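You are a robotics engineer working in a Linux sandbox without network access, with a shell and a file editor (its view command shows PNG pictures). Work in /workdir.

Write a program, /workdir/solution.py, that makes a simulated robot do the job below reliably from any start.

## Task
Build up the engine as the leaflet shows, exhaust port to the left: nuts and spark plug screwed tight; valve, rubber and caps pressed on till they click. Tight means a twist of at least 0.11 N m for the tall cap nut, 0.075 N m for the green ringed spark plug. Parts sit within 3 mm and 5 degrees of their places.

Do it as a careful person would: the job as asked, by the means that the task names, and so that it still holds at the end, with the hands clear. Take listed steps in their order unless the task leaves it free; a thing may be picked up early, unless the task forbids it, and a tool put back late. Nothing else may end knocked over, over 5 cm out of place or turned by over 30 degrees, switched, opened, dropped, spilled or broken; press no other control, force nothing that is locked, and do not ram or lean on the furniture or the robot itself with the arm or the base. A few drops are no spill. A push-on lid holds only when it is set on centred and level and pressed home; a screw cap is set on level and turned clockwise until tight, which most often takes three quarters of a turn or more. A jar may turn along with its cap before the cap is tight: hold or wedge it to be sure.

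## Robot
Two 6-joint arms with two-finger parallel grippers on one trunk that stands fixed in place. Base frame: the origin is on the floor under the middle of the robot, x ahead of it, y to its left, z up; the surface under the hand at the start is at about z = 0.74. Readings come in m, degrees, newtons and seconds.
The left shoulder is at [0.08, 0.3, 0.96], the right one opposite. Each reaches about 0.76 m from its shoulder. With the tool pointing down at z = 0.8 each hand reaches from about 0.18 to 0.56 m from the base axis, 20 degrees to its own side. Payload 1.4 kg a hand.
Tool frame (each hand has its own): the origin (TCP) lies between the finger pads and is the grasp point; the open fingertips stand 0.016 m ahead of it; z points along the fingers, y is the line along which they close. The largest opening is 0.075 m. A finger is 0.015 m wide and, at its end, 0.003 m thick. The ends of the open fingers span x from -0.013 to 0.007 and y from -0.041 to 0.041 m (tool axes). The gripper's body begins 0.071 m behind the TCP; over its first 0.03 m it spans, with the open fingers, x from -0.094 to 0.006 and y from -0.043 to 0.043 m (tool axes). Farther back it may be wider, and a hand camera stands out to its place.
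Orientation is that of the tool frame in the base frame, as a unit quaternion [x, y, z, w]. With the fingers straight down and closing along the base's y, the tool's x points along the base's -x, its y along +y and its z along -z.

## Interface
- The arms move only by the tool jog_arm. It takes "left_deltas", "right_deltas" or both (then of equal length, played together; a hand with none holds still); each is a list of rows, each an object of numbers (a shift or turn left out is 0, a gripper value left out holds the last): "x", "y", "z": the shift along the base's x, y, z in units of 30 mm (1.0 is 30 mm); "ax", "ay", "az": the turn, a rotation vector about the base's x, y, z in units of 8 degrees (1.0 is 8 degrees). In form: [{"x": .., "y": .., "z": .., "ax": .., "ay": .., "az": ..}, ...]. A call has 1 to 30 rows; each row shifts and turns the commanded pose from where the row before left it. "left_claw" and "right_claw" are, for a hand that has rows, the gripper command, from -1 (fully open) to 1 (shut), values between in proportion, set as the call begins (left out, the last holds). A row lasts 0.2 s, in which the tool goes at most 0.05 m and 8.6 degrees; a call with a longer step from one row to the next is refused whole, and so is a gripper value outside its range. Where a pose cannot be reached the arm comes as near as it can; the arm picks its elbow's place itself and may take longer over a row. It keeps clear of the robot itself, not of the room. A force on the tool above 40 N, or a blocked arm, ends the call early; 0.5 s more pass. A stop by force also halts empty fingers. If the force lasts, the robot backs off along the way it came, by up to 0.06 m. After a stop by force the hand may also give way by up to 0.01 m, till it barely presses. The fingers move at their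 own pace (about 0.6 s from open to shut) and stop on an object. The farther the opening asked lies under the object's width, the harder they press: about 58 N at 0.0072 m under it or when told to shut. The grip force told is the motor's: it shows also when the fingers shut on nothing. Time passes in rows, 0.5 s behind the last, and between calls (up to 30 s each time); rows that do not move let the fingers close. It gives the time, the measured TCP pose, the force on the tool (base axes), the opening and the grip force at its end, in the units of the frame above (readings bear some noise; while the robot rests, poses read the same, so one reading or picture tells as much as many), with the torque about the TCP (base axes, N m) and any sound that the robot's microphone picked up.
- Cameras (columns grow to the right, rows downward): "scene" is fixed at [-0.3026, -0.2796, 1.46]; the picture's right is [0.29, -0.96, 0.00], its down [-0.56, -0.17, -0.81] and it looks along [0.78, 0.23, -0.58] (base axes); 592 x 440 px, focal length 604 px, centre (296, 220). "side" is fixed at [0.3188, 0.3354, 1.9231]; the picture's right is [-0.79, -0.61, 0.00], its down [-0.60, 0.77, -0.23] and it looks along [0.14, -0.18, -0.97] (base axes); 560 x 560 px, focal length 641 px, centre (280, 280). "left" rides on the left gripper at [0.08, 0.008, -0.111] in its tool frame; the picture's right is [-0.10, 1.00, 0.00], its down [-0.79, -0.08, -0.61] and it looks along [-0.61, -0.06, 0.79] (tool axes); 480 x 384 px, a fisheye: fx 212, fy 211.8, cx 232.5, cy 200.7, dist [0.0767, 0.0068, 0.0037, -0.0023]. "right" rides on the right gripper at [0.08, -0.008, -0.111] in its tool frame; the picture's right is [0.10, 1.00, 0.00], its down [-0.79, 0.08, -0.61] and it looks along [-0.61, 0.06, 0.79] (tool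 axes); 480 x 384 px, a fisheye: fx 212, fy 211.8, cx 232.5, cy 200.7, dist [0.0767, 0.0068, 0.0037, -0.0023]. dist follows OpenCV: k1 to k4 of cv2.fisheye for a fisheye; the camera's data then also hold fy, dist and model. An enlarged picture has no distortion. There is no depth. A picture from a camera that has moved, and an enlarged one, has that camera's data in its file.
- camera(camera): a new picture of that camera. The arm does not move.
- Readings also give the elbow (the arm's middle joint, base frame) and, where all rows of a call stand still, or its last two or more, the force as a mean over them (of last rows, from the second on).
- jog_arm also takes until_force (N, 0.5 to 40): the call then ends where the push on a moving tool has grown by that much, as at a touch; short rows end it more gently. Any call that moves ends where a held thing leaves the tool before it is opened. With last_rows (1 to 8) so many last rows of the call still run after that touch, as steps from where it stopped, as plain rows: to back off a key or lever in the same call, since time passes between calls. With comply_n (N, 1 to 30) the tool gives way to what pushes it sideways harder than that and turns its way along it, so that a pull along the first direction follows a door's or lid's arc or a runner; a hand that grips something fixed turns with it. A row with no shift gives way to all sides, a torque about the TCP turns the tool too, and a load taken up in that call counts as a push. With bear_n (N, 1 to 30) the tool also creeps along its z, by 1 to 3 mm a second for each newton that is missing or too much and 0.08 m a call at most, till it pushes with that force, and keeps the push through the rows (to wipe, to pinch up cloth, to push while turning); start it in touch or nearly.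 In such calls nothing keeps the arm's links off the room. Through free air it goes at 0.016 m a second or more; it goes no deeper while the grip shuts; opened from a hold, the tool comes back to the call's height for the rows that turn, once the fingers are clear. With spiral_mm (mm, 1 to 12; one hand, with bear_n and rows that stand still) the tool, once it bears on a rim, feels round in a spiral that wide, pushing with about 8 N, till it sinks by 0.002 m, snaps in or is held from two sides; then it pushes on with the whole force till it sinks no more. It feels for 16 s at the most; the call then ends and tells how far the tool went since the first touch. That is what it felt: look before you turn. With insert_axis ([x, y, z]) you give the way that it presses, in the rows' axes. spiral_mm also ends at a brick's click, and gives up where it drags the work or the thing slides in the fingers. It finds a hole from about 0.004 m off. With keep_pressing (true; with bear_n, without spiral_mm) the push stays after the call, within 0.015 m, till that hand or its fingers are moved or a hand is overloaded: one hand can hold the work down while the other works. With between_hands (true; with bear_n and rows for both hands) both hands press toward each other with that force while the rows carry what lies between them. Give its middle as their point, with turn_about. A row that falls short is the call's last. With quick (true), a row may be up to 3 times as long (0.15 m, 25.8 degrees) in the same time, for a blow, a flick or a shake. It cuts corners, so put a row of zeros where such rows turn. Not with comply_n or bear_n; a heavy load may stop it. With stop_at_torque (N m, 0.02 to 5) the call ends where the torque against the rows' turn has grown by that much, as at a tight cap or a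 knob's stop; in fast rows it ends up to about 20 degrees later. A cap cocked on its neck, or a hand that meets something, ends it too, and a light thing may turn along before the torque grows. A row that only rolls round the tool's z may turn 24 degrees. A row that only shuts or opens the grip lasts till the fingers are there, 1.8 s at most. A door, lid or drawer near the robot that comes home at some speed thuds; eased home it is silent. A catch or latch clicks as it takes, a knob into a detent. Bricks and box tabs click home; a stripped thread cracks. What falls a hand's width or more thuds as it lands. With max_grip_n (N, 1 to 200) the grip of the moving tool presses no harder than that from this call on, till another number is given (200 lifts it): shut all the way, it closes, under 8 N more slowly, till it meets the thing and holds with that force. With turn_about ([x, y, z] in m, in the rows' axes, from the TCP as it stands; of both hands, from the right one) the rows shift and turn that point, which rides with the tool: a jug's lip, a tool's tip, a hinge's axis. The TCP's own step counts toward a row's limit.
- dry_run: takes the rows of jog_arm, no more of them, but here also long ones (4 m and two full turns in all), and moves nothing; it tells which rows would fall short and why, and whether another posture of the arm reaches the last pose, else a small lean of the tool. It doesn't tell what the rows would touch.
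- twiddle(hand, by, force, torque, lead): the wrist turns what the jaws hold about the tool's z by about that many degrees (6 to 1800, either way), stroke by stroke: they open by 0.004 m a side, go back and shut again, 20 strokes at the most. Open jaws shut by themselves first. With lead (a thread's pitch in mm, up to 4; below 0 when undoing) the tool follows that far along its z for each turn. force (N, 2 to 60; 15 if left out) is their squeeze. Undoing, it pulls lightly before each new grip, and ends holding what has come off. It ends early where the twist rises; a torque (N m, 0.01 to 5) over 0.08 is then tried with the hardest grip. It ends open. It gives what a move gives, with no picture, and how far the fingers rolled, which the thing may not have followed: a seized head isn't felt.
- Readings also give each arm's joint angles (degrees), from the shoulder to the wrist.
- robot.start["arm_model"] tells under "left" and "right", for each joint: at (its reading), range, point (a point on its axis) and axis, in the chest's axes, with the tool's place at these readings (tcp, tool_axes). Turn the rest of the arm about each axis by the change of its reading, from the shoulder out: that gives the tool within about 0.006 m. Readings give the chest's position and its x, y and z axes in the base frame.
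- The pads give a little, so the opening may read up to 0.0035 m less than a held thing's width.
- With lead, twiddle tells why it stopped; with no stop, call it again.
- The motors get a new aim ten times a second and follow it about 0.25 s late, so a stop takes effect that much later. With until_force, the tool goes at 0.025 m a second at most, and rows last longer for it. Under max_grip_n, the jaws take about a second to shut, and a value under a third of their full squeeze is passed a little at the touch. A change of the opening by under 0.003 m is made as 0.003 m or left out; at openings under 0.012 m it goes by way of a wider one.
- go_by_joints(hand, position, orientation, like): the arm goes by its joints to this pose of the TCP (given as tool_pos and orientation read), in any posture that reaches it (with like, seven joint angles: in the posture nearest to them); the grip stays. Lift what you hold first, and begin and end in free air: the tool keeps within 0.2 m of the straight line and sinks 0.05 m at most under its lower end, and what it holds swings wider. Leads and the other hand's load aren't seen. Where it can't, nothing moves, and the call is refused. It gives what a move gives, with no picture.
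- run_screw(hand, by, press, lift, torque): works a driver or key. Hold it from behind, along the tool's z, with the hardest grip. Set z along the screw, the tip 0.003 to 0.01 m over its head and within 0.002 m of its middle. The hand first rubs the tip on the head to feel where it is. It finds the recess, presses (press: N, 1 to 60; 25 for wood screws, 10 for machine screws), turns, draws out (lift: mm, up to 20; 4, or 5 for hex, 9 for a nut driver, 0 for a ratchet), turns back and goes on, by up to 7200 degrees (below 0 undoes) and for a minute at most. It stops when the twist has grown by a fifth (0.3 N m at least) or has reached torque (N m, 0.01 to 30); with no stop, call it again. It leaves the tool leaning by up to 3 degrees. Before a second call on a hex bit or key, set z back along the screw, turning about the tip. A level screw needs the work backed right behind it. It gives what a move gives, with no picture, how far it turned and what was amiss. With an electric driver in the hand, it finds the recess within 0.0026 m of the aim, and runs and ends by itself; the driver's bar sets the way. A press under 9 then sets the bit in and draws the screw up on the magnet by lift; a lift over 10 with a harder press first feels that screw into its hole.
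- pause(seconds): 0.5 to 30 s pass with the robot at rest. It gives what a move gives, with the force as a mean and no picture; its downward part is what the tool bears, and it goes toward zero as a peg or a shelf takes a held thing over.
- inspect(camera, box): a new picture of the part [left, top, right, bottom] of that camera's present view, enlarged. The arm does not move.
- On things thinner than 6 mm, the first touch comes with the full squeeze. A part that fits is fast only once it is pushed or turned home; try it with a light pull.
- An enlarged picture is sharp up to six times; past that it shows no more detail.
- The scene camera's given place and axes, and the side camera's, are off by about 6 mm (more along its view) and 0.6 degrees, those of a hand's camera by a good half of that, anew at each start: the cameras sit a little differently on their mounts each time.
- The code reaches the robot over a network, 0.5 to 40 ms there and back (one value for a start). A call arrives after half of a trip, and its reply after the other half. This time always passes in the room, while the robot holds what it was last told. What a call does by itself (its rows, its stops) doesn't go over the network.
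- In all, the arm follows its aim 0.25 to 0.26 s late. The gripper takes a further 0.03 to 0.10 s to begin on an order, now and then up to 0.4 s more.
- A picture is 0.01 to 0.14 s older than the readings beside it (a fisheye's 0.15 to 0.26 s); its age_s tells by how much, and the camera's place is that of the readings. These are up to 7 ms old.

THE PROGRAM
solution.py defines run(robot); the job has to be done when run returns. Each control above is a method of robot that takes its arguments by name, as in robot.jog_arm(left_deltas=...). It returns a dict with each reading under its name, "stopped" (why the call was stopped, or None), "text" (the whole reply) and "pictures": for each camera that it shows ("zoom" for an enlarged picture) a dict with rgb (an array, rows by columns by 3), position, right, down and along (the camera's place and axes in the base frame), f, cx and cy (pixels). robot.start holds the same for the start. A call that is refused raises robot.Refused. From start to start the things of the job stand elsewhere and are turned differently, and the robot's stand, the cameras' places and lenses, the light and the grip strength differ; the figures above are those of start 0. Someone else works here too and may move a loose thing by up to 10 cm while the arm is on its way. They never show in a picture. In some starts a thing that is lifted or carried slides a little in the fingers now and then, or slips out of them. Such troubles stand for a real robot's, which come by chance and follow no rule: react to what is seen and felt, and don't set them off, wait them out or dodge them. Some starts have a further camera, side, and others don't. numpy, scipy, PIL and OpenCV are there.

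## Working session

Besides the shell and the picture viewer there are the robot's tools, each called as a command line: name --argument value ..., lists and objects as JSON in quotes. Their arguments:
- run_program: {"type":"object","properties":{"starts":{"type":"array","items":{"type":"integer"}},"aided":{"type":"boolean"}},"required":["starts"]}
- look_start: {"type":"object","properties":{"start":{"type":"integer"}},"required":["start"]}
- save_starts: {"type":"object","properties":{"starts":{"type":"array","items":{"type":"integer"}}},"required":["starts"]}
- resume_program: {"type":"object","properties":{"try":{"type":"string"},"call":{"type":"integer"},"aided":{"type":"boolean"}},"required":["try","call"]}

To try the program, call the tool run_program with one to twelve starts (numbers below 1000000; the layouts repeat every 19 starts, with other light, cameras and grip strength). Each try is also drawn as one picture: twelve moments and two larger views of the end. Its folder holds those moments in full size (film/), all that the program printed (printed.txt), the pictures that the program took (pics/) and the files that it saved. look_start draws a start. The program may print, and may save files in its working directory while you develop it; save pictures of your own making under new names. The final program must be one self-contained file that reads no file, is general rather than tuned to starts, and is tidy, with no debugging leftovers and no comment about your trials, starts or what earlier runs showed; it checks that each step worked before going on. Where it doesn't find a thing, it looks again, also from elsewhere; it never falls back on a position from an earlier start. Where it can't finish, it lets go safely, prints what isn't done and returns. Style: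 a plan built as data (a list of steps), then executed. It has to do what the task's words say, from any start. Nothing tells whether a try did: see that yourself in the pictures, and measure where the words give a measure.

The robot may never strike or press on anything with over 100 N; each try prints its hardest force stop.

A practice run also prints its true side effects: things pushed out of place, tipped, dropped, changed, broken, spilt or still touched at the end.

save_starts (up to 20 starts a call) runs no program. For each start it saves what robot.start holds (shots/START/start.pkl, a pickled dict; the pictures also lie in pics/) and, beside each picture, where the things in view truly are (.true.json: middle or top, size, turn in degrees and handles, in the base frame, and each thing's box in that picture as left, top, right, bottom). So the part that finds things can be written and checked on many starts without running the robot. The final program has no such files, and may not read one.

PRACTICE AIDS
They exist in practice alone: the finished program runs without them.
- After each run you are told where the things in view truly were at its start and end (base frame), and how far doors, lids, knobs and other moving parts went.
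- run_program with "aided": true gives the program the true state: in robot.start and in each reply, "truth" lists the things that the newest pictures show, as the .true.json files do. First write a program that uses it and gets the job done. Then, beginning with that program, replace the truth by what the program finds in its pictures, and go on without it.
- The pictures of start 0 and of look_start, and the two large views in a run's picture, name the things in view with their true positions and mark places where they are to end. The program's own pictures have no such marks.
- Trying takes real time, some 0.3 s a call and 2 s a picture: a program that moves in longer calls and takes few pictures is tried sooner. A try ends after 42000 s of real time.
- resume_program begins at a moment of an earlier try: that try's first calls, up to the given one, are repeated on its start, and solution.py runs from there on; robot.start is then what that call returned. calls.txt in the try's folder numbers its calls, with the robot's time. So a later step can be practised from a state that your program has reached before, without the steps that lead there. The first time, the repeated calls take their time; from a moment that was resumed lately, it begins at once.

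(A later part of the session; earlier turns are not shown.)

```bash
cd /workdir; cat src/e_arm.py
```

```text
# ---------------------------------------------------------------- the room and the arms

class Body(Frame):
    """A thing with a shape and a pose."""

    def __init__(self, name, shape, T, parent=None, halo=-0.25 * MM):
        super().__init__(T, parent, shape)
        self.name, self.halo = name, halo

    def centre(self):
        return apply(self.world(), self.shape.middle)


def trunk_shape():
    s = Shape(10)
    s.box((-250, -431, 785), (160, 431, 865), "black")
    for side in (1, -1):
        s.lathe([(54, 850), (54, 1015)], "black", at(60, side * 300))
    s.box((-160, -50, 895), (-30, 50, 1500), "black")
    return s.finish()


class Room:
    """Everything that stands on or by the bench."""

    def __init__(self):
        self.trunk = Body("trunk", trunk_shape(), np.eye(4), halo=4 * MM)
        self.bodies = []
        self.engine = None
        self.walls = np.zeros((0, 4))
        self.clicks = 0

    def listen(self, reply):
        """Keep count of the parts that have clicked home, less those that have popped out again."""
        sounds = reply["text"].partition("heard")[2].partition("\n")[0]
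        self.clicks += sounds.count("snap") + sounds.count("click") - sounds.count("pop")

    def clearance(self, balls, skip=(), table=True):
        """The least gap between the balls (rows of x, y, z and radius) and the things."""
        balls = balls.reshape(-1, 4)
        least = (balls[:, 2] - balls[:, 3]).min() - TABLE if table else 1.0
        for wall in self.walls:
            least = min(least, (balls[:, :3] @ wall[:3] + wall[3] - balls[:, 3]).min())
        low, high = (balls[:, :3] - balls[:, 3:]).min(0), (balls[:, :3] + balls[:, 3:]).max(0)
        for body in self.bodies:
            centre = body.centre()
            if body not in skip and norm(centre - np.clip(centre, low, high)) < body.shape.radius + 0.04:
                least = min(least, body.shape.gap(apply(inv(body.world()), balls[:, :3]), balls[:, 3]))
        return least

    def touching(self, balls, skip):
        """For each set of balls: whether any of them is inside a thing."""
        hit = np.zeros(len(balls), bool)
        for body in self.bodies + [self.trunk]:
            near = np.linalg.norm(balls[:, 0, :3] - body.centre(), axis=1) < body.shape.radius + 0.22
            for chunk in np.array_split(np.flatnonzero(near & ~hit & (body not in skip)), len(balls) // 300 + 1):
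                points, radii = apply(inv(body.world()), balls[chunk, :, :3]), balls[chunk, :, 3]
                inside = np.linalg.norm(points - np.clip(points, body.shape.low, body.shape.high), axis=2) <= radii
                inside[inside] = body.shape.distance(points[inside]) < radii[inside]
                hit[chunk] = inside.any(1)
        return hit

    def floor(self, points):
        """The height of what there is to rest on under each point."""
        heights = np.full(points.shape[:-1], TABLE)
        for body in self.bodies:
            if body.shape.floors:
                local = apply(inv(body.world()), points)
                for x, y, wide, deep, top in body.shape.floors:
                    heights[(np.abs(local[..., 0] - x) < wide) & (np.abs(local[..., 1] - y) < deep)] = TABLE + top
        return heights

    def dropped(self, shape, T):
        """A pose, lowered or raised till the shape rests on something."""
        points = apply(T, shape.skin[:, :3])
        return shifted(T, Z * (self.floor(points) - points[:, 2]).max())


def carried(poses, balls):
    """Balls given in a frame, at each of its poses."""
    points = balls[:, :3] @ np.swapaxes(poses[..., :3, :3], -1, -2) + poses[..., None, :3, 3]
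    return np.concatenate([points, np.broadcast_to(balls[:, 3:], points.shape[:-1] + (1,))], -1)


def hand_balls(opening):
    """Balls that cover the hand; those far from the fingertips are padded, since their place is less sure."""
    finger = FINGER_BALLS + [0, opening / 2, 0, 0]
    balls = np.vstack([finger, finger * [1, -1, 1, 1], PALM_BALLS])
    balls[:, 3] += 0.03 * np.maximum(np.linalg.norm(balls[:, :3] * [1, 0, 1], axis=1) - 0.02, 0)
    return balls


def stance(yaw, pitch, roll=0.0):
    """Tool orientations that lean from straight down towards a heading, then roll about the fingers."""
    return turns(2, yaw) @ turns(1, -pitch) @ DOWN @ turns(2, roll)


def poses_of(positions, matrices):
    T = np.zeros(np.broadcast_shapes(np.shape(positions)[:-1], np.shape(matrices)[:-2]) + (4, 4))
    T[..., :3, :3], T[..., :3, 3], T[..., 3, 3] = matrices, positions, 1
    return T


FOLDED = np.radians([0, -55, 126, 56, 90, 0])
ROOM_TO_LIMITS = 4 * DEG
MOST_OPEN = 0.075
JOINT_COST = np.array([1.5, 1.0, 1.0, 0.6, 0.6, 0.4])
UNLOADED = np.array([True, False, False, False, True, True])
JITTER = np.array([0.08, 0.13, 0.17, 0.2, 0.2, 0.3]) * DEG
TUG = np.array([1.7, 1.15, 1.15, 1.15, 1.15, 1.15])
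STIFFNESS = np.array([80.0, 80.0, 80.0, 10.0, 10.0, 10.0])


class Arm:
    """One arm with its hand and camera. Poses are the true ones, as far as they are known."""

    def __init__(self, robot, side, room):
        self.robot, self.side, self.room = robot, side, room
        self.linkage = Linkage(robot.start, side)
        self.lens = robot.start["pictures"][side]
        self.other = self.load = self.command = None
        self.gripped = 0.0
        self.home = FOLDED
        self.fix, self.fixed_at = np.eye(4), FOLDED
        self.q, self.slack = FOLDED, np.zeros(6)
        self.adrift, self.bench = True, None
        self.boost, self.tugged = TUG, np.zeros(6)
        self.droop, self.drag, self.lessons = np.radians([0, -0.3, 0, 0, 0, 0]), np.zeros(6), np.zeros(6)
        self.read(robot.start)
        axes = rot(rotvec(np.c_[self.lens["right"], self.lens["down"], self.lens["along"]]))
        self.mount = inv(self.told) @ pose(self.lens["position"], axes)

    # ---- readings

    def read(self, reply):
        self.reply = reply
        axes = Rotation.from_quat(reply[self.side + "_orientation"]).as_matrix()
        self.told = pose(reply[self.side + "_tool_pos"], axes)
        before, self.q = self.q, self.linkage.angles(reply[self.side + "_joint angles"], self.told[:3, 3])
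        self.opening = float(reply[self.side + "_opening"])
        if self.command is None:
            self.command = self.q
        self.aim = self.command - self.burden(self.q)
        lead = self.aim - self.q
        loose = np.where(np.abs(lead) > 0.15 * DEG, np.sign(lead), self.slack + (self.q - before) / (0.16 * DEG))
        self.slack = np.clip(np.where(UNLOADED, loose, lead / self.friction(self.q)), -1, 1)
        self.hand = Frame(self.correction(self.q) @ self.modelled())
        self.fingers = [Body("finger", shape, pose((0, side * self.opening / 2, 0)), self.hand, 0.6 * MM)
                        for side, shape in FINGERS.items()]
        self.palm = Body("palm", PALM, np.eye(4), self.hand, 3 * MM)
        if self.load is not None:
            self.load.parent = self.hand

    def modelled(self):
        return self.linkage.true(self.q, self.slack)[2]

    def correction(self, q):
        """What the last sighting of the engine added to the model; it fades away from that posture."""
        share = math.exp(-(norm(q - self.fixed_at) / 0.6) ** 2)
        anchor = self.linkage.links(self.fixed_at)[2]
        return blend(anchor, self.fix @ anchor, share) @ inv(anchor)

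    def learn(self):
        """Keep what a fit has found of the hand's pose."""
        self.fix, self.fixed_at = self.hand.T @ inv(self.modelled()), self.q

    def forget(self):
        """Go by the model alone again."""
        self.fix = np.eye(4)
        self.read(self.reply)

    def postures(self, T):
        """The readings that give these poses of the hand, and the room left to the joints' limits."""
        middle = self.linkage.readings(T.reshape(-1, 4, 4)[-1])[0]
        return self.linkage.readings(inv(self.correction(middle)) @ T)

    def heft(self, q):
        """The torque with which each joint carries the load."""
        if self.load is None:
            return 0.0
        points, axes, T = self.linkage.links(q)
        centre = (T @ np.r_[apply(self.load.T, self.load.shape.middle), 1])[..., None, :3]
        return self.load.kind.weight * np.cross(axes, centre - points)[..., 2]

    def friction(self, q):
        """How far the command must be ahead of each joint to keep it moving."""
        degrees = [0.48, 0.35, 0.6, 1.0, 0.95, 0.74] + np.abs(self.linkage.weight(q)) * [0, 0.12, 0.08, 0.25, 0, 0]
        return (degrees + np.abs(self.heft(q)) * np.array([0, 0.18, 0.13, 0.7, 0.7, 0.7])) * DEG + self.drag

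    def burden(self, q):
        """How far the command must be ahead of each joint to carry the arm and its load."""
        return self.droop + self.heft(q) / STIFFNESS

    def relief(self, q):
        """How much of a great burden is left to the friction at rest: a command too far ahead stops the arm."""
        share = np.clip((abs(self.burden(q)[1:4].sum()) - 8.5 * DEG) / (6 * DEG), 0, 0.6)
        return share * self.friction(q) * np.sign(self.heft(q)) * ~UNLOADED

    # ---- keeping clear

    def limb_balls(self, q):
        points, axes, _ = self.linkage.true(q)
        back = unit(points[..., 2, :] - points[..., 3, :])
        knee = points[..., 2, :] + 0.055 * np.cross(axes[..., 2, :], back)
        spans = [(points[..., 1, :], points[..., 2, :], 5, 0.05), (knee, points[..., 3, :], 6, 0.045),
                 (points[..., 4, :], points[..., 4, :] - 0.06 * axes[..., 4, :], 3, 0.04)]
        return np.stack([np.concatenate([a + (b - a) * share, np.full(a.shape[:-1] + (1,), radius)], -1)
                         for a, b, count, radius in spans for share in np.linspace(0, 1, count)], -2)

    def outline(self, q):
        """A few coarse balls for the whole arm."""
        hand = np.array([(-0.04, 0, -0.15, 0.04), (-0.07, 0, -0.07, 0.06), (-0.02, 0, -0.07, 0.06),
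                         (-0.01, 0, -0.015, 0.045), (0.04, 0, -0.122, 0.025), (0.088, 0, -0.122, 0.025)])
        if self.load is not None:
            hand = np.vstack([hand, np.r_[apply(self.load.T, self.load.shape.middle), self.load.shape.radius]])
        return np.concatenate([self.limb_balls(q), carried(self.linkage.true(q)[2], hand)], -2)

    def apart(self, q, other_q):
        """The least gap between the arms, beyond that which the robot keeps by itself."""
        a, b = self.outline(q).reshape(-1, 1, 4), self.other.outline(other_q).reshape(1, -1, 4)
        return float((np.linalg.norm(a[..., :3] - b[..., :3], axis=2) - a[..., 3] - b[..., 3]).min()) - 0.022

    def off_trunk(self, q, opening):
        """The least gap between the trunk and the hand, both where that is and where the robot takes it to be."""
        balls = hand_balls(opening)
        balls = np.concatenate([carried(self.linkage.true(q)[2], balls), carried(self.linkage.links(q)[2], balls[:-6]),
                                self.limb_balls(q)[..., 6:, :] + [0, 0, 0, 0.01]], -2).reshape(-1, 4)
        return self.room.trunk.shape.gap(balls[:, :3], balls[:, 3])

    def clearance(self, q, opening=None, skip=(), table=True):
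        """The least gap between the empty arm, in any of these postures, and the room or the trunk."""
        opening = self.opening if opening is None else opening
        limbs = self.limb_balls(q)[..., 3:, :]
        least = min(self.off_trunk(q, opening) - 0.004, self.room.clearance(limbs, skip) - 0.006)
        if least < 0:
            return least
        return min(least, self.room.clearance(carried(self.linkage.true(q)[2], hand_balls(opening)), skip, table))

    def free(self, path):
        """The least gap on a way through open space, the load and the other arm included."""
        skip = [self.load]
        least = min(self.apart(path, self.other.q), self.clearance(path, skip=skip))
        if self.load is not None and least > 0:
            load = carried(self.linkage.true(path)[2] @ self.load.T, self.load.shape.skin)
            outer = load.reshape(-1, 4)
            least = min(least, self.room.clearance(load, skip), self.room.trunk.shape.gap(outer[:, :3], outer[:, 3]))
        return least

    def divided(self, corners, shift, turn_by):
        """Postures along straight lines in joint space, close enough for the tool to move in such steps."""
        path = [corners[0][None]]
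        for a, b in zip(corners, corners[1:]):
            T = self.linkage.links(np.linspace(a, b, 9))[2]
            steps = np.array([gap(P, Q) for P, Q in zip(T, T[1:])])
            count = 8 * max(np.linalg.norm(steps[:, :3], axis=1).max() / shift,
                            np.linalg.norm(steps[:, 3:], axis=1).max() / turn_by)
            path.append(np.linspace(a, b, int(count) + 2)[1:])
        return np.vstack(path)

    def detours(self, start, goal):
        """Postures by way of which the arm may get round things, the likeliest first."""
        for lift, q in itertools.product((8, 16, 28), ((start + goal) / 2, start, goal)):
            yield q + np.array([0, -lift, 0, lift / 2, 0, 0]) * DEG
        folded = [np.r_[q[0], FOLDED[1:]] for q in (start, goal)]
        yield from folded
        chance = np.random.default_rng(0)
        for spread, q in zip(np.linspace(0.05, 0.5, 240), itertools.cycle([start, goal, start, goal] + folded)):
            yield q - [0, spread, 0, 0, 0, 0] + chance.normal(0, spread / 2, 6)

    def route(self, goal):
        """Corners in joint space of a free way to a posture. Ways are grown from both ends till they meet."""
        least = min(self.free(self.q[None]), self.free(goal[None]), 0.02) - 0.003
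        low, high = (self.linkage.limits + [ROOM_TO_LIMITS, -ROOM_TO_LIMITS]).T

        def leads(way, q, to_end=False):
            path = self.divided([way[-1], q], 0.02, 8 * DEG)
            middle, ends = path[3 * (len(way) == 1):len(path) - 3 * to_end], np.r_[path[:3], path[-3:]]
            return (not len(middle) or self.free(middle) > max(least, 0.012)) and self.free(ends) > least

        if leads([self.q], goal, True):
            return [self.q, goal]
        sides = [[self.q]], [[goal]]
        for detour in self.detours(self.q, goal):
            q, found = np.clip(detour, np.maximum(low, [-2, -2, 0.5, -2, 0, -3]), high), []
            for ways in sides if self.free(q[None]) > max(least, 0.012) else ():
                near = ways[:1] + sorted(ways[1:], key=lambda way: norm(way[-1] - q))[:2]
                found += itertools.islice((way for way in near if leads(way, q)), 1)
                if found and found[-1][0] is ways[0][0]:
                    ways.append(found[-1] + [q])
            if len(found) == 2:
                return found[0] + [q] + found[1][::-1]
        raise Trouble(f"the {self.side} arm finds no free way")

    # ---- moving

    def play(self, aims, **options):
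        """Command these postures, one a row. Tells why the arm stopped early, if it did."""
        rows, last, aims = [], self.linkage.links(self.command)[2], np.asarray(aims)
        for T in self.linkage.links(aims + self.burden(aims))[2]:
            step = gap(last, T)
            count = int(max(norm(step[:3]) / 0.049, norm(step[3:]) / (8.5 * DEG))) + 1
            values = np.r_[step[:3] / 0.03, step[3:] / (8 * DEG)] / count
            for k in range(count):
                rows.append((dict(zip(("x", "y", "z", "ax", "ay", "az"), values.tolist())),
                             pose(last[:3, 3] + step[:3] * (k + 1) / count,
                                  rot(step[3:] * (k + 1) / count) @ last[:3, :3])))
            last = T
        for first in range(0, len(rows), 30):
            part = rows[first:first + 30]
            try:
                reply = self.robot.jog_arm(**{self.side + "_deltas": [row for row, _ in part]}, **options)
            except self.robot.Refused as refusal:
                return str(refusal)
            self.room.listen(reply)
            trouble = reply["stopped"] or ("out of reach" if "out of reach" in reply["text"] else None)
            self.command = None if trouble else self.linkage.solve(part[-1][1])[0]
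            self.adrift |= bool(options)
            self.read(reply)
            self.other.read(reply)
            if trouble:
                self.adrift = self.other.adrift = True
                return trouble
        return None

    def follow(self, path, rest=2, push=0.0, free=False, wait=0, **options):
        """Go along postures, with the command ahead of each joint by its friction and by a push."""
        path, self.tugged = np.vstack([self.q, path]), np.zeros(6)
        leads, lead = [], np.clip((self.aim - self.q) / self.friction(self.q), -1, 1)
        for k in range(1, len(path)):
            ahead = path[min(k + 2, len(path) - 1)] - path[k - 1]
            moving = np.minimum(np.abs(ahead) / (0.12 * DEG), 1) ** 2
            lead = moving * np.sign(ahead) + (1 - moving) * lead * 0.5
            leads.append(lead)
        aims = path[1:] + np.array(leads) * (self.friction(path[1:]) - self.linkage.errors[PLAY]) + push
        eased = [path[-1] - self.relief(path[-1])] if self.load is not None and self.load.kind.weight else []
        trouble = self.play(np.vstack([self.q] * wait + [aims] + [aims[-1]] * rest + eased), **options)
        record('follow', self, path)
        if trouble:
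            raise Trouble(f"the {self.side} arm was stopped: {trouble}")
        if free and rest > 1 and not eased:
            way = np.sign(path[-1] - path[-2]) * (np.abs(path[-1] - path[-2]) > 0.2 * DEG)
            self.lessons += np.abs(way)
            change = np.abs(way) * np.clip(self.q - path[-1], -DEG, DEG) * np.maximum(1 / (self.lessons + 6), 0.04)
            self.droop, self.drag = self.droop - change, np.maximum(self.drag - change * way, -0.25 * DEG)

    def travel(self, goal, rest=2):
        """Go through open space to a posture, slowly where it is narrow."""
        self.anchor()
        path = self.divided(self.route(goal), 0.04 if self.load is None else 0.032, 8 * DEG)
        pieces = [self.divided([a, b], 0.01, 2.5 * DEG)[1:] if self.free(np.linspace(a, b, 3)[1:]) < 0.014 else b
                  for a, b in zip(path, path[1:])]
        self.follow(np.vstack(pieces), rest, free=True)
        if np.abs(self.q - goal).max() > 6 * DEG:
            raise Trouble(f"the {self.side} arm did not get through")

    def anchor(self):
        """Set the command anew: the rows only add to it, and it strays at a stop or while the hand touches things."""
        if not self.adrift:
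            return
        T = self.linkage.links(self.command)[2]
        try:
            reply = self.robot.go_by_joints(hand=self.side, position=T[:3, 3].tolist(),
                                            orientation=Rotation.from_matrix(T[:3, :3]).as_quat().tolist(),
                                            like=list(self.reply[self.side + "_joint angles"]))
        except self.robot.Refused:
            return
        self.adrift = False
        self.room.listen(reply)
        self.read(reply)
        self.other.read(reply)

    def find_home(self):
        """Choose where the folded arm rests: as far to its side as the room is known to allow."""
        swivels = np.arange(0 if self.room.engine is None else 45, -31, -5) * DEG * np.sign(self.linkage.foot[1])
        self.home = max((np.r_[swivel, FOLDED[1:]] for swivel in swivels),
                        key=lambda q: min(self.clearance(q[None], MOST_OPEN, [self.load]), 0.015))

    def park(self):
        self.find_home()
        if np.abs(self.q - self.home).max() > 6 * DEG:
            self.travel(self.home, rest=0)

    def lift(self, shift, step=0.008, rest=2):
        """Go straight by a shift, or as much of it as the arm reaches. Tells whether it moved."""
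        for share in (1, 0.7, 0.4):
            goal = shifted(self.hand.T, share * shift)
            if self.postures(goal)[1] > -DEG:
                self.glide(goal, step, rest)
                return True
        return False

    def retreat(self):
        """Lift the hand and its load till they are clear of things."""
        for _ in range(7):
            way = exit_way(self.hand.T) if self.load is None else Z
            if self.free(self.q[None]) > 0.006 or not self.lift(0.025 * way, rest=1):
                return

    def glide(self, goal, step=0.012, rest=2, free=False):
        """Go straight to a pose."""
        way = gap(self.hand.T, goal)
        count = int(max(norm(way[:3]) / step, norm(way[3:]) / (500 * step * DEG))) + 1
        path, room = self.postures(np.array([blend(self.hand.T, goal, (k + 1) / count) for k in range(count)]))
        if room.min() < -3 * DEG:
            raise Trouble(f"the {self.side} arm cannot reach")
        self.follow(path, rest, free=free)

    def sinking(self, point):
        """The way in which a point of the hand goes down when the shoulder alone turns."""
        return unit(self.linkage.jacobian(self.q, point)[:3, 1])

    def nudge_by(self, error, point, weights):
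        """Make up for a small shift and turn of a point of the hand, by a short tug on the fewest joints."""
        J, error, options = weights @ self.linkage.jacobian(self.q, point), weights @ error, []
        for chosen in itertools.product((0, 1), repeat=6):
            step = np.linalg.solve((J * chosen).T @ (J * chosen) + 1e-4 * np.eye(6), (J * chosen).T @ error)
            options.append((norm(error - J @ step) ** 2 + norm(J * chosen * JITTER) ** 2, step))
        step = min(options[1:], key=lambda option: option[0])[1]
        way, start, play = np.sign(step), self.q, self.linkage.errors[PLAY]
        link = start + play * self.slack
        end, friction = link + step - play * way, self.friction(start) * way
        boost = np.where(way * self.tugged > 0, self.boost, TUG)
        tug, hold = (np.where(step, end + friction * share, self.aim) for share in (boost, 0.55))
        if self.play([tug, tug, hold]):
            self.anchor()
        share = (self.q + play * self.slack - link) / np.where(step, step, np.nan)
        trace('   step', self.side, step / DEG, 'share', share, 'boost', boost, 'friction', friction / DEG)
        change = 0.12 * (share < 0.35) + 0.08 * (share < 0.1) - 0.16 * (share > 1.5)
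        boost = np.clip(boost + change, TUG - 0.3, TUG + 1.2)
        self.boost, self.tugged = np.where(step, boost, self.boost), np.where(step, way, self.tugged)

    def settle(self, goal, tolerance=1.2 * MM, tries=4):
        """Bring the fingertips close to where a pose puts them."""
        weights = np.diag([1, 1, 1, 0.02, 0.02, 0.02])
        for _ in range(tries):
            error = gap(self.hand.T, goal)
            trace('settle', weights @ error * 1000)
            if norm(weights @ error) < tolerance:
                break
            self.nudge_by(error, self.hand.T[:3, 3], weights)

    def sink(self, point, depth):
        """Lower a point of the hand by turning the shoulder alone, which keeps it from straying sideways."""
        rate = -self.linkage.jacobian(self.q, point)[2, 1]
        end, lead = self.q[1] + depth / rate, self.friction(self.q)[1] * 1.1
        aims = np.tile(self.q + (self.aim - self.q) * 0.5, (6, 1))
        for _ in range(2 + bool(np.any(self.heft(self.q)))):
            aims[:, 1] = np.interp(range(6), (0, 4), (self.q[1], end)) + lead
            self.play(aims)
            trace('  sink', depth * 1000, 'short', (end - self.q[1]) * rate * 1000)
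            if (end - self.q[1]) * rate < 2.5 * MM:
                break
            lead += min(end - self.q[1], 0.6 * DEG)
        self.adrift = True

    def leaning(self, force, point):
        """The lead of the command with which a point of the hand pushes with a force."""
        torque = self.linkage.jacobian(self.q, point)[:3].T @ force
        return torque / STIFFNESS

    def shake(self, point, radius, twist, force):
        """Stir a point of the hand round in small circles, and twist it to and fro, while it pushes down."""
        shares = np.abs(np.sin(np.linspace(0, math.pi, 22)[1:])) ** 0.5
        circles = [shifted(about(point, rot(Z * twist * share * math.sin(k * 0.6))) @ self.hand.T,
                           radius * share * compass(k * math.pi / 4)) for k, share in enumerate(shares)]
        push = np.outer(np.maximum.accumulate(shares), self.leaning(-force * Z, point))
        self.follow(self.postures(np.array(circles))[0], rest=1, push=push)
        trace('  shake', force, G6(circles[-1], self.hand.T))
        self.play([self.q])

    def press(self, point, force):
        """Push a point of the hand down with a force, and ease off again."""
        self.anchor()
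        start, lead = self.q, self.leaning(-force * Z, point)
        way = gap(*self.linkage.links(np.array([start, start + lead]))[2])
        shares = np.linspace(0, 1, min(int(max(norm(way[:3]) / 0.03, norm(way[3:]) / (6 * DEG))) + 2, 14))
        self.play(start + np.r_[shares[1:], 1, 1, shares[-2::-1]][:, None] * lead)
        self.adrift = True

    def claw(self, opening, force=200):
        """The order to open or shut the fingers; they press with this force at the most."""
        return {self.side + "_claw": float(np.clip(1 - 2 * opening / MOST_OPEN, -1, 1)), "max_grip_n": force}

    def has_lost(self):
        return self.load is not None and self.opening < 0.4 * self.gripped

    def check_load(self):
        if self.has_lost():
            raise Trouble(f"the {self.load.name} has slipped out of the fingers")

    def jaws(self, opening, force=200, rows=1):
        return self.play([self.aim] * rows, **self.claw(opening, force))

    # ---- seeing

    def box_round(self, centre, half):
        """The box of the fisheye picture whose enlargement covers a square, given as slopes off the axis."""
        lens = self.lens
        matrix = np.array([[lens["f"], 0, lens["cx"]], [0, lens.get("fy", lens["f"]), lens["cy"]], [0, 0, 1.0]])
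        dist, size = np.array(lens["dist"], float), lens["rgb"].shape[1::-1]
        corners = np.array([[-1, -1], [1, -1], [1, 1], [-1, 1.0]])
        pixels = cv2.fisheye.distortPoints((centre + half * corners)[None], matrix, dist)[0]
        box = np.array([max(pixels[0, 0], pixels[3, 0]), max(pixels[0, 1], pixels[1, 1]),
                        min(pixels[1, 0], pixels[2, 0]), min(pixels[2, 1], pixels[3, 1])])
        box[:2] = np.clip(box[:2], 0, np.array(size) - 20.0)
        box[2:] = np.clip(box[2:], box[:2] + 20, size)
        return box.tolist()

    def picture(self, point, radius):
        """An enlarged picture of the ball round a point."""
        local = apply(inv(self.hand.T @ self.mount), point)
        depth = max(local[2], 0.03)
        half = min(max(radius * norm(local) / depth ** 2, 0.17), 1.1)
        reply = self.robot.inspect(camera=self.side, box=self.box_round(np.clip(local[:2] / depth, -1.3, 1.3), half))
        view = View(reply["pictures"]["zoom"], Frame(self.mount, self.hand))
        view.arm, view.covers = self, self.fingers + [self.palm]
        view.limbs = np.vstack([self.limb_balls(self.q)[:11], self.other.outline(self.other.q)])
        return view

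    def cover(self):
        """The arm as another camera sees it."""
        return self.fingers + [self.palm, Body("camera", CAMERA, np.eye(4), self.hand, 2 * MM)]

    def viewpoints(self, point, far, rise, want=None):
        """Postures from which the camera sees a point past the fingers, the most convenient first."""
        outward = heading(point - self.linkage.foot)
        yaw, pitch, roll, distance = every(
            outward + np.arange(-180, 180, 15) * DEG, np.arange(90 - rise[1], 91 - rise[0], 8) * DEG,
            np.array([-70, -35, 0, 35, 70]) * DEG, np.linspace(*far, 4))
        R = stance(yaw, pitch, roll)
        eyes = point - R[:, :, 2] * distance[:, None]
        R = R @ turns(1, np.array(11 * DEG))
        q, room = self.linkage.readings(poses_of(eyes - R @ self.mount[:3, 3], R))
        cost = np.linalg.norm((q - self.q) * JOINT_COST, axis=1) + 8 * (distance - far[0])
        if want is not None:
            cost += want(eyes)
        order = [k for k in np.argsort(cost) if room[k] > 2 * ROOM_TO_LIMITS]
        return q[order], eyes[order]

    def face(self, point, far=(0.2, 0.32), rise=(35, 90), want=None, sees=None, avoid=None):
        """Take the camera to where it sees a point. Tells whether there is such a place."""
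        ways = 0
        for q, eye in zip(*self.viewpoints(point, far, rise, want)):
            if avoid is not None and self.apart(q, avoid) < 0.008:
                continue
            if (sees is None or sees(eye)) and self.free(q[None]) > 0.025:
                try:
                    self.travel(q, rest=3)
                    return True
                except Trouble:
                    ways += 1
                    if ways > 2:
                        break
        return False
```

```bash
cd /workdir; cat src/gs_survey.py; cat src/gr_finder.py
```

```text
# ---------------------------------------------------------------- finding the things on the bench

FIXTURES = [BLOCK, BOARD, RACK, LEAFLET]
BIG_THINGS = [[BLOCK, BOARD], [BASE_GASKET], [HEAD_GASKET], [RACK], [BARREL, HEAD], [LEAFLET]]
SMALL_THINGS = [[OIL_CAP, WASHER], [PLUG_CAP], [VALVE, RUBBER, PLUG], [NUT, DOWEL]]


class Survey(Eyes):
    """Looking over the bench."""

    def __init__(self, robot):
        super().__init__(robot)
        self.eyes = []

    def things(self, *sorts):
        return [body for body in self.room.bodies if getattr(body, "kind", None) in sorts]

    def loose(self, kind):
        return [part for part in self.things(kind) if not part.fitted]

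    def nearest_arm(self, point):
        return min(self.arms, key=lambda arm: norm(arm.linkage.foot - point))

    def bench_cells(self):
        grid = np.array(list(itertools.product(np.arange(-0.54, 0.53, 0.025), np.arange(-0.25, 0.33, 0.025))))
        cells = apply(self.engine.T, level(grid, 0.01))
        return cells[(cells[:, 0] > 0.18) & (self.engine.shape.distance(level(grid, 0.014)) > 0.003)]

    def scan(self, cells, times, far=(0.33, 0.45)):
        """Pictures that show each of these points from so many sides. The camera shuns the places of earlier scans."""
        wanted, tries, sides, earlier = np.full(len(cells), times), np.zeros(len(cells)), [], self.eyes
        apart = np.linalg.norm(cells[:, None] - cells, axis=2)

        def want(eyes):
            return sum(6 * np.exp(-np.sum((eyes - eye) ** 2, 1) / 0.12 ** 2) for eye in earlier)

        for _ in range(6 * times):
            worth = wanted * (tries < times)
            if worth.sum() < max(len(cells) / 30, 1):
                return
            chosen = np.argmax((apart < 0.2) @ worth * (worth > 0))
            target = cells[chosen]
            tries[apart[chosen] < 0.09] += 1
            arm = self.nearest_arm(target)
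            arm.other.park()
            covers = self.covers(arm) + [self.room.trunk]
            if not arm.face(target, far, (45, 90), want, lambda eye: unhidden(eye, target[None], covers)[0]):
                continue
            views = [arm.picture(target, 0.3)]
            earlier.append(views[0].eye())
            way = earlier[-1] - cells
            local = apply(inv(views[0].frame.world()), cells)
            todo = (wanted > 0) & (np.linalg.norm(way, axis=1) < 0.55) & (unit(way)[:, 2] > 0.6)
            todo &= np.all(np.abs(local[:, :2]) < local[:, 2:] * [1.3, 1.0], axis=1)
            for side in sides:
                todo &= np.sum(side * unit(way), 1) < math.cos(15 * DEG)
            todo[todo] = unhidden(earlier[-1], cells[todo], covers + views[0].covers)
            todo &= past_balls(earlier[-1], cells, views[0].limbs)
            sides.append(np.zeros_like(cells))
            while todo.any() and len(views) < 9:
                gain = (apart < 0.1) @ (todo * 1.0) * todo
                if gain.max() < 6 and len(views) > 1:
                    break
                views.append(arm.picture(cells[todo & (apart[gain.argmax()] < 0.1)].mean(0), 0.11))
                shown = todo & views[-1].inside(views[-1].project(cells), 25)
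                wanted[shown] -= 1
                sides[-1][shown] = unit(way[shown])
                todo[shown], todo[gain.argmax()] = False, False
            yield from views

    def close_views(self, part, count):
        """A wide and a close picture of a part from each of so many sides; one of them shows an end of it."""
        point, radius, axis, ways = part.centre(), part.shape.radius, part.world()[:3, 2], []
        ring = point + level(np.vstack([polygon(0.7 * radius, 6), [0, 0]]), 0)

        def want(eyes):
            way = unit(eyes - point)
            side_on = 3 * np.maximum(0.6 - abs(way @ axis), 0)
            return sum((5 * np.exp(-np.sum((way - old) ** 2, 1) / 0.35 ** 2) for old in ways), side_on)

        def sees(share, eye):
            covers = [body for body in self.room.bodies + [self.room.trunk]
                      if body is not part and body.shape.distance(apply(inv(body.world()), point[None]))[0] > 0]
            return unhidden(eye, ring, covers).mean() > share

        nearest = self.nearest_arm(point)
        for _ in range(count):
            for share, arm in itertools.product((0.8, 0.4), (nearest, nearest.other)):
                arm.other.park()
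                if arm.face(point, (0.17 + radius, 0.3 + radius), (40, 90), want, functools.partial(sees, share)):
                    yield from (arm.picture(point, 0.2), arm.picture(point, radius + 0.025))
                    ways.append(unit(apply(arm.hand.T, arm.mount[:3, 3]) - point))
                    break

    def hints(self):
        """Where things are likely to be, going by those that have been found."""
        hints = []
        for board in self.things(BOARD):
            hints += [(WASHER, board.T @ pose((x * MM, y * MM, 0.015))) for x, y in WASHER_RIBS]
            hints += [(NUT, board.T @ pose((x * MM, y * MM, 0.008))) for x, y in PEGS[:4]]
        for gasket in self.loose(BASE_GASKET) + self.loose(HEAD_GASKET):
            under = pose((*gasket.T[:2, 3], TABLE), rot(Z * heading(gasket.T[:3, 0])))
            hints += [(RACK, T @ pose(0.06 * X)) for T in under @ QUARTER_TURNS]
        return hints

    def finder(self, views, sought):
        for arm in self.arms:
            if arm.bench is None and any(view.arm is arm for view in views):
                arm.bench = bench_tint([view for view in views if view.arm is arm], self.bench_cells())
        return Finder(self.room, views, sought)

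    def survey(self, cells, far=(0.33, 0.45), sought=None):
        """Look over these points of the bench for all the things that are not yet known."""
        views = list(self.scan(cells, 2, far))
        self.room.bodies = [body for body in self.room.bodies if body.name != "unknown"]
        finder = self.finder(views, sought)
        for groups in (BIG_THINGS, SMALL_THINGS):
            for group in groups:
                wanted = [sort for sort in group for _ in range(sort.count - len(self.things(sort)))]
                if wanted:
                    finder.find(wanted, self.hints())
            if groups is BIG_THINGS:
                finder.align(self.things(*FIXTURES))

    def port_votes(self, view, barrel):
        """How strongly a picture speaks for or against the exhaust port's being on each side of the barrel.

        Grey speaks for it only where that cannot be the colour of something behind."""
        bare, others = Body("barrel", BARE_BARREL, barrel.T), [body for body in self.room.bodies if body is not barrel]
        covers, votes = view.covers + others + [bare], []
        fit([(view, bare)], [bare.doubt(2 * MM, 0.5 * DEG)], covers, reach=4 * MM)
        for T in bare.T @ QUARTER_TURNS:
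            points, normals = apply(T, PORT_WALL), unit((PORT_WALL - PORT_HEIGHT * Z) * [0, 1, 1]) @ T[:3, :3].T
            points = points[(np.sum(normals * unit(view.eye() - points), 1) > 0.5) & view.inside(view.project(points))]
            points = points[unhidden(view.eye(), points, covers)]
            colour = view.tints(points, []) - view.arm.bench
            ground = view.on_level(view.project(points), TABLE + 2 * MM)
            grey, bright = np.clip([-2 - 10 * colour[:, :2].sum(1), (colour[:, 2] + 0.4) / 0.3], -1, 1)
            plain = unhidden(view.eye(), ground, others) & on_bench(self.room, ground)
            votes.append(np.minimum(grey, np.where(unhidden(view.eye(), ground, [bare]), plain, bright)).sum() / 40)
        return np.array(votes)

    def find_port(self, barrel, views):
        """Turn the barrel by quarters till its exhaust port is where pictures show it, and note if that is sure."""
        votes = np.zeros(4)
        for view in itertools.islice(itertools.chain(views, self.close_views(barrel, 6)), 1, None, 2):
            votes += self.port_votes(view, barrel)
            barrel.sure = np.diff(np.sort(votes))[-1] > 1
            trace('port', votes)
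            if barrel.sure:
                break
        barrel.T = barrel.T @ QUARTER_TURNS[votes.argmax()]

    def look_at(self, part):
        """Find a loose part anew from close by, however it lies. Gives None if it is not there.

        A faint find holds only if pictures from further sides bear it out."""
        further, last = self.close_views(part, 7), None
        views = list(itertools.islice(further, 4))
        if not views:
            return part
        self.room.bodies.remove(part)
        while views:
            finder, hint = self.finder(views, part.kind), (last or part).rested(self.room)
            finder.align([body for body in self.things(*FIXTURES) if norm(body.centre() - part.centre()) < 0.25])
            found = next(iter(finder.find([part.kind], [(part.kind, hint)], [part.centre()], 0.52)), None)
            for view in views[1::2]: show(view, [found] if found else [], 'look at')
            trace('look at', part.name, found and (gap(part.T, found.T) * np.repeat([1000, 1 / DEG], 3), round(float(found.merit), 2)))
            if found is None:
                break
            again = (last and norm(found.centre() - last.centre()) < 4 * MM
                     and angle(found.T[:3, 2], last.T[:3, 2]) < 10 * DEG)
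            if found.merit > (0.64 if again else 0.8):
                found.T = found.rested(self.room, 4 * DEG)
                if part.kind is BARREL:
                    self.find_port(found, views)
                return found
            views, last = list(itertools.islice(further, 4)), found
            self.room.bodies.remove(found)
        return None

    def search(self, kind, last):
        """Look for a part round the place where it was last known to be, and then all over the bench."""
        cells = self.bench_cells()
        nearby = [] if last is None else [(cells[np.linalg.norm((cells - last)[:, :2], axis=1) < 0.15], (0.26, 0.38))]
        for area, far in nearby + [(cells, (0.33, 0.45)), (cells, (0.26, 0.36))]:
            self.survey(area, far, kind)
            for part in self.loose(kind):
                part = self.look_at(part)
                if part is not None:
                    return part
        raise Trouble(f"no {kind.name} is to be found")


# ---------------------------------------------------------------- telling things by their colour and outline

# Redness, yellowness and brightness, each less that of the bench.
HUES = [("bench", 0, 0, -0.15), ("grey", -0.2, -0.15, 0), ("grey", -0.05, 0, -1.5), ("wood", 0.03, 0.21, 0.1),
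        ("wood", -0.02, 0.09, 0.65), ("yellow", 0.03, 0.5, 0), ("copper", 0.29, 0.33, 0), ("copper", 0.15, 0.15, 0.7),
        ("green", -0.6, 0.1, 0), ("red", 0.35, -0.08, -0.1), ("scarlet", 0.85, 0.1, -0.1)]
HUE_SCALE = np.array([9, 9, 1.3], np.float32)


def fill(canvas, pixels):
    outline = cv2.convexHull(np.round(np.clip(pixels, -2e4, 2e4) * 8).astype(np.int32))
    cv2.fillConvexPoly(canvas, outline, 1, shift=3)


def bench_tint(views, cells):
    """The commonest colour that these views show at points of the bench."""
    samples = np.vstack([view.tints(cells, view.covers) for view in views])
    samples = samples[thinned(len(samples), 1500)]
    alike = np.linalg.norm(samples[:, None, :2] - samples[:, :2], axis=2) < 0.06
    warm = samples[:, :2].sum(1) > np.quantile(samples[:, :2].sum(1), 0.1) + 0.15
    return np.median(samples[alike[np.argmax(alike.sum(1) * (0.3 + warm))]], axis=0)


def hue_shares(rgb, bench):
    """For each named colour: how surely, out of 255, each pixel has it."""
    colour, named = tint(rgb) - np.float32(bench), collections.defaultdict(float)
    apart = np.array([np.sum(((colour - np.float32(hue[1:])) * HUE_SCALE) ** 2, -1) for hue in HUES])
    shares = np.exp(apart.min(0) - apart)
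    for hue, share in zip(HUES, shares / shares.sum(0)):
        named[hue[0]] += share
    return {name: np.uint8(255 * share + 0.5) for name, share in named.items()}


class Chart:
    """A view at half size, sorted by colour, with masks for what is accounted for."""

    def __init__(self, view, room):
        self.view = view
        small = cv2.resize(view.soft, None, fx=0.5, fy=0.5, interpolation=cv2.INTER_AREA)
        self.shares = hue_shares(small, view.arm.bench)
        self.masks = collections.defaultdict(self.blank)
        self.paint(self.masks["bench"], apply(room.engine.T, level(list(itertools.product(*zip(*BENCH))), 0)))
        for *centre, radius in view.limbs:
            self.paint(self.masks["blind"], centre + radius * 1.3 * np.vstack([np.eye(3), -np.eye(3)]))
        for body in view.covers + [room.trunk] + room.bodies:
            self.add(body)

    def blank(self):
        return np.zeros(self.shares["bench"].shape, np.uint8)

    def pixels(self, points):
        return (self.view.project(points) - 0.5) / 2

    def paint(self, canvas, points):
        """Fill the outline of the convex solid with these corners, as far as it is ahead of the camera."""
        camera = self.view.frame.world()
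        depth = (points - camera[:3, 3]) @ camera[:3, 2] - 0.01
        near, far = points[depth <= 0], points[depth > 0]
        share = depth[depth > 0, None] / (depth[depth > 0, None] - depth[depth <= 0])
        if len(far):
            cuts = far[:, None] + share[..., None] * (near - far[:, None])
            fill(canvas, self.pixels(np.vstack([far, cuts.reshape(-1, 3)])))

    def add(self, body):
        T = body.world()
        for corners, colour in zip(body.shape.hulls, body.shape.colours):
            self.paint(self.masks[colour if colour in ("wood", "red") else "blind"], apply(T, corners))

    def evidence(self, hues):
        """Up to 0.5 where a thing of these colours shows, down to -0.5 where it does not."""
        wide, narrow = ({name: change(self.masks[name], np.ones((5, 5), np.uint8)) for name in ("wood", "red", "blind")}
                        for change in (cv2.dilate, cv2.erode))
        share = sum(self.shares[hue] / 255 * (1 - wide.get(hue, 0)) for hue in hues)
        if hues is GREY:
            share = share + self.shares["bench"] / 510 * (narrow["wood"] | narrow["red"])
        return np.where(wide["blind"] | (1 - self.masks["bench"]), -0.04, share - 0.5).astype(np.float32)

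    def shows(self, points):
        """The share of the points that are in plain sight."""
        inside = self.view.inside(self.view.project(points))
        columns, rows = np.round(self.pixels(points[inside])).astype(int).T
        return np.sum(self.masks["blind"][rows, columns] == 0) / len(points)


class Finder:
    """Finds things in a set of views, and adds them to the room. The sought sort is also tried in odd poses."""

    def __init__(self, room, views, sought=None):
        self.room, self.sought, self.charts = room, sought, [Chart(view, room) for view in views]
        self.hands = list(dict.fromkeys(view.frame.parent for view in views))

    def add(self, body):
        self.room.bodies.append(body)
        for chart in self.charts:
            chart.add(body)

    def best_charts(self, point, radius, most=3):
        """The charts, one for each place of the camera, that show a ball best."""
        ring, worths = point + level(np.vstack([polygon(0.75 * radius, 8), [0, 0]]), 0), {}
        for chart in self.charts:
            share, view = chart.shows(ring), chart.view
            worth = share ** 3 / max(view.pixel_size(point), radius / 100) * unit(view.eye() - point)[2]
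            if share > 0.3 and worth > worths.get(view.frame.parent, (0,))[0]:
                worths[view.frame.parent] = worth, chart
        ranked = sorted(worths.values(), key=lambda item: -item[0])
        return [chart for worth, chart in ranked[:most] if worth > 0.2 * ranked[0][0]]

    def spots(self, sort, most):
        """Where there are patches of a sort's colour that could be a thing of that sort."""
        size, found = np.sort(sort.shape.high - sort.shape.low), []
        for chart in self.charts:
            patches = cv2.morphologyEx((chart.found > 0.1).astype(np.uint8), cv2.MORPH_OPEN, np.ones((2, 2), np.uint8))
            _, _, stats, middles = cv2.connectedComponentsWithStats(patches)
            for area, pixel in zip(stats[1:, 4], middles[1:] * 2 + 0.5):
                point = chart.view.on_level(pixel, TABLE + size[0] / 2)
                point = chart.view.on_level(pixel, self.room.floor(point[None])[0] + size[0] * 0.7)
                share = area * (2 * chart.view.pixel_size(point)) ** 2 / (size[1] * size[2])
                if 0.08 < share < 4 and area > 8:
                    found.append((min(share, 0.5, 1 / share) / chart.view.pixel_size(point) ** 0.3, point))
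        spots, points, worth = [], np.array([point for _, point in found]), np.array([worth for worth, _ in found])
        while len(spots) < most and worth.any():
            near = np.linalg.norm(points[:, None] - points, axis=2) < 0.004 + 0.4 * sort.shape.radius
            group = near[np.argmax(near @ worth * (worth > 0))] * worth
            spots.append(group @ points / group.sum())
            worth[group > 0] = 0
        return spots

    def weigh(self, charts, shape, poses, slack):
        """Shift each pose to where the shape's upper faces best cover its colour. Gives the areas and poses."""
        centre = np.mean([apply(T, shape.middle) for T in poses], 0)
        centre[2] = min(centre[2], TABLE + 0.045)
        cell = max(shape.radius / 16, 0.7 * MM)
        half, reach, patches, results = 26, math.ceil(slack / cell), [], []
        steps = np.arange(-half - reach, half + reach + 1) * cell
        grid = centre + np.stack(np.broadcast_arrays(steps, steps[:, None], 0.0), -1)
        for chart in charts:
            patch = cv2.remap(chart.found, np.float32(chart.pixels(grid)), None, cv2.INTER_LINEAR, borderValue=-0.04)
            patches.append(patch * np.float32(unit(chart.view.eye() - centre)[2] * cell ** 2 / len(charts)))
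        ends = np.cumsum([len(hull) for hull in shape.hulls])[:-1]
        for T in poses:
            corners, total = apply(T, shape.corners), 0
            upper = np.split(shape.distance(shape.corners + T[2, :3] * MM) > 0.3 * MM, ends)
            for chart, patch in zip(charts, patches):
                eye = chart.view.eye()
                flat = eye + (corners - eye) * (centre[2] - eye[2]) / np.minimum(corners[:, 2:] - eye[2], -0.02)
                whole, tops = np.zeros((2, 2 * half + 1, 2 * half + 1), np.uint8)
                for pixels, top in zip(np.split((flat - centre)[:, :2] / cell + half, ends), upper):
                    fill(whole, pixels)
                    if top.any():
                        fill(tops, pixels[top])
                total = total + cv2.matchTemplate(patch, np.float32(0.25 * whole + 0.75 * tops), cv2.TM_CCORR)
            area, shift = best_shift(total, cell)
            results.append((area, shifted(T, [*shift, 0])))
        return sorted(results, key=lambda result: -result[0])

    def candidates(self, charts, sort, spot):
        """The likeliest poses near a spot, each with the area that it accounts for and whether it lies flat."""
        shape, step = sort.shape, (5 if sort.shape.radius > 0.05 else 10) * DEG

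        def placed(rests, point, sink=0.0):
            poses = [shifted(T, point * [1, 1, 0]) for rest in rests for T in sort.turned(rest, step)]
            return [shifted(self.room.dropped(shape, T), (sort.lift - sink) * Z) for T in poses]

        def best(poses, slack):
            first = self.weigh(charts, shape, poses, slack)
            other = [item for item in first if angle(first[0][1][:3, 0] + 2 * first[0][1][:3, 2],
                                                     item[1][:3, 0] + 2 * item[1][:3, 2]) > 50 * DEG]
            return first[:1] + other[:1]

        found = []
        for rest in sort.rests:
            middle = spot
            for slack in (0.008 + 0.6 * shape.radius, 0.3 * shape.radius)[:1 + (shape.radius > 0.1)]:
                middle = apply(best(placed([rest], middle), slack)[0][1], shape.middle)
            for sink in {0.0, sort.lift}:
                found += [(area, T, True) for area, T in best(placed([rest], middle, sink), 0.2 * shape.radius)]
        middle = apply(max(found, key=lambda item: item[0])[1], shape.middle)
        floors = self.room.floor(middle + level(polygon(shape.radius, 12), 0))
        if sort.slants and floors.max() > TABLE:
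            found += [(area, T, False) for area, T in best(placed(sort.slants, middle), 0.3 * shape.radius)]
        if floors.max() > TABLE + 0.02:
            steep = [T for T in sort.rests + sort.slants if T[2, 2] > 0.7]
            for sink in (0.012, 0.027):
                found += [(area, T, False) for area, T in best(placed(steep, spot, sink), 0.6 * shape.radius)]
        return found

    def tumbled(self, charts, sort, spot):
        """The likeliest poses near a spot of a part that may lie at any angle."""
        shape, big = sort.shape, sort.shape.radius > 0.04
        spins = range(0, 360 // sort.order, 15) if sort.order else [0]
        rests = [tipped(shape, tilt, spin) for tilt in sort.tilts for spin in spins]
        poses = [shifted(turn(Z, yaw * DEG) @ rest, spot * [1, 1, 0]) for rest in rests for yaw in range(0, 360, 15)]
        rises = (0, 0.007) if big else (0,)
        poses = [shifted(self.room.dropped(shape, T), rise * Z) for T in poses for rise in rises]
        kept = []
        for _, T in self.weigh(charts, shape, poses, 0.6 * shape.radius):
            if len(kept) < 24 and (big or all(norm(T[:3, 2] - other[:3, 2]) > 0.25 for other in kept)):
                kept.append(T)
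        return kept

    def refine(self, charts, body, flat, sway):
        """Fit a body's edges, with the cameras' places in doubt by a sway. Gives their match and their number."""
        views = [chart.view for chart in charts]
        hands, pairs = [view.frame.parent for view in views], [(view, body) for view in views]
        before, covers = [hand.T for hand in hands], self.room.bodies + [self.room.trunk]
        slack, tilt = 0.003 + 0.04 * body.shape.radius, (0.7 if flat else 8) * DEG
        body.doubt((slack, slack, 0.0003 if flat else 0.004), (tilt, tilt, 6 * DEG), np.eye(3))
        free = [body] + [hand.doubt(sway, 1e-4) for hand in hands]
        fit(pairs, free, covers, max(slack, 3 * sway), 200)
        results = np.array(fit(pairs, free, covers, MM, 200))
        for hand, T in zip(hands, before):
            hand.T = T
        return results[:, 0] @ results[:, 1] / max(results[:, 1].sum(), 1), results[:, 1].mean()

    def clashes(self, body, others):
        inside = apply(body.T, (body.shape.skin[:, :3] + body.shape.middle) / 2)
        return any(np.mean(other.shape.distance(apply(inv(other.world()), inside)) < 0) > 0.05 for other in others)

    def judge(self, sort, least, spot, hint=None):
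        """The best thing of a sort near a spot or at a hinted pose; None if its merit is under the least."""
        charts, shape = self.best_charts(spot, sort.shape.radius), sort.shape
        if not charts:
            return None
        full = 0.35 * np.prod(np.sort(shape.high - shape.low)[1:])

        def tried(T, flat, sway=0.6 * MM):
            body = Part(sort, T)
            match, count = self.refine(charts, body, flat, sway)
            area = self.weigh(charts, shape, [body.T], 1e-6)[0][0] / full
            body.flat, body.sway = flat, sway
            body.merit = 0.5 + (match - 0.5) * min(count / 50, 1) + 0.2 * np.clip(area, 0, 1.5)
            body.merit += 0.03 * flat - 0.04 * (sway > MM)
            body.support = (match - 0.4) * count ** 0.5 + 3 * area + 0.3 * flat
            trace('  cand', sort.name, apply(inv(self.room.engine.T), body.centre()) * 1000, angle(body.T[:3, 2], Z) / DEG, flat, area, match, count, body.merit, body.support)
            return body

        found = self.candidates(charts, sort, spot) if hint is None else [(1.0, hint, True)]
        most = max(area for area, _, _ in found)
        bodies = [tried(T, flat) for area, T, flat in found if area > 0.25 * most > 0]
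        if sort is self.sought and max((body.merit for body in bodies), default=1) < 0.95:
            bodies += [tried(T, flat, 2 * MM) for area, T, flat in found if area > 0.25 * most]
            if hint is None and most > 0.15 * full and max(body.merit for body in bodies) < 0.95:
                middle = apply(max(found, key=lambda item: item[0])[1], shape.middle)
                bodies += [tried(T, False, 2 * MM) for T in self.tumbled(charts, sort, middle)]
        solid = [body for body in self.room.bodies if body.name != "block"]
        bodies = [body for body in bodies if body.merit > least and not self.clashes(body, solid)]
        if bodies:
            best = max(bodies, key=lambda body: body.merit)
            twins = [best.T @ twin for twin in sort.twins]
            twins = [T for T in twins if not best.flat or any(abs(T[2, 2] - rest[2, 2]) < 0.1 for rest in sort.rests)]
            return max([best] + [tried(T, best.flat, best.sway) for T in twins], key=lambda body: body.support)
        return None

    def find(self, wanted, hints=(), spots=None, least=0.74):
        """Look for things of sorts that share their colours; the list names a sort once for each thing.

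        Hints are pairs of a sort and a pose at which it is likely to be. With spots, it looks only there."""
        wanted, found = list(wanted), []
        for chart in self.charts:
            chart.found = chart.evidence(wanted[0].hues)
        results = [self.judge(sort, least, apply(T, sort.shape.middle), T) for sort, T in hints if sort in wanted]
        results += [self.judge(sort, least, spot) for sort in dict.fromkeys(wanted)
                    for spot in spots or self.spots(sort, 2 + 2 * len(wanted))]
        for body in sorted(filter(None, results), key=lambda body: -body.merit):
            if body.kind in wanted and not self.clashes(body, found):
                wanted.remove(body.kind)
                found.append(body)
                self.add(body)
        return found

    def align(self, bodies):
        """Make the places of the camera agree with each other on the big things."""
        engine = self.room.engine
        pairs = [(chart.view, body) for body in [engine] + bodies
                 for chart in self.best_charts(body.centre(), 0.7 * body.shape.radius, len(self.hands))]
        free = [hand.doubt(1.5 * MM, 0.25 * DEG) for hand in self.hands]
        for body in bodies:
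            body.T = pose((*body.T[:2, 3], TABLE), rot(Z * heading(body.T[:3, 0])))
            free.append(body.doubt((0.003, 0.003, 1e-5), (1e-5, 1e-5, 0.02)))
        fit(pairs, free, self.room.bodies, 4 * MM, 250)
```

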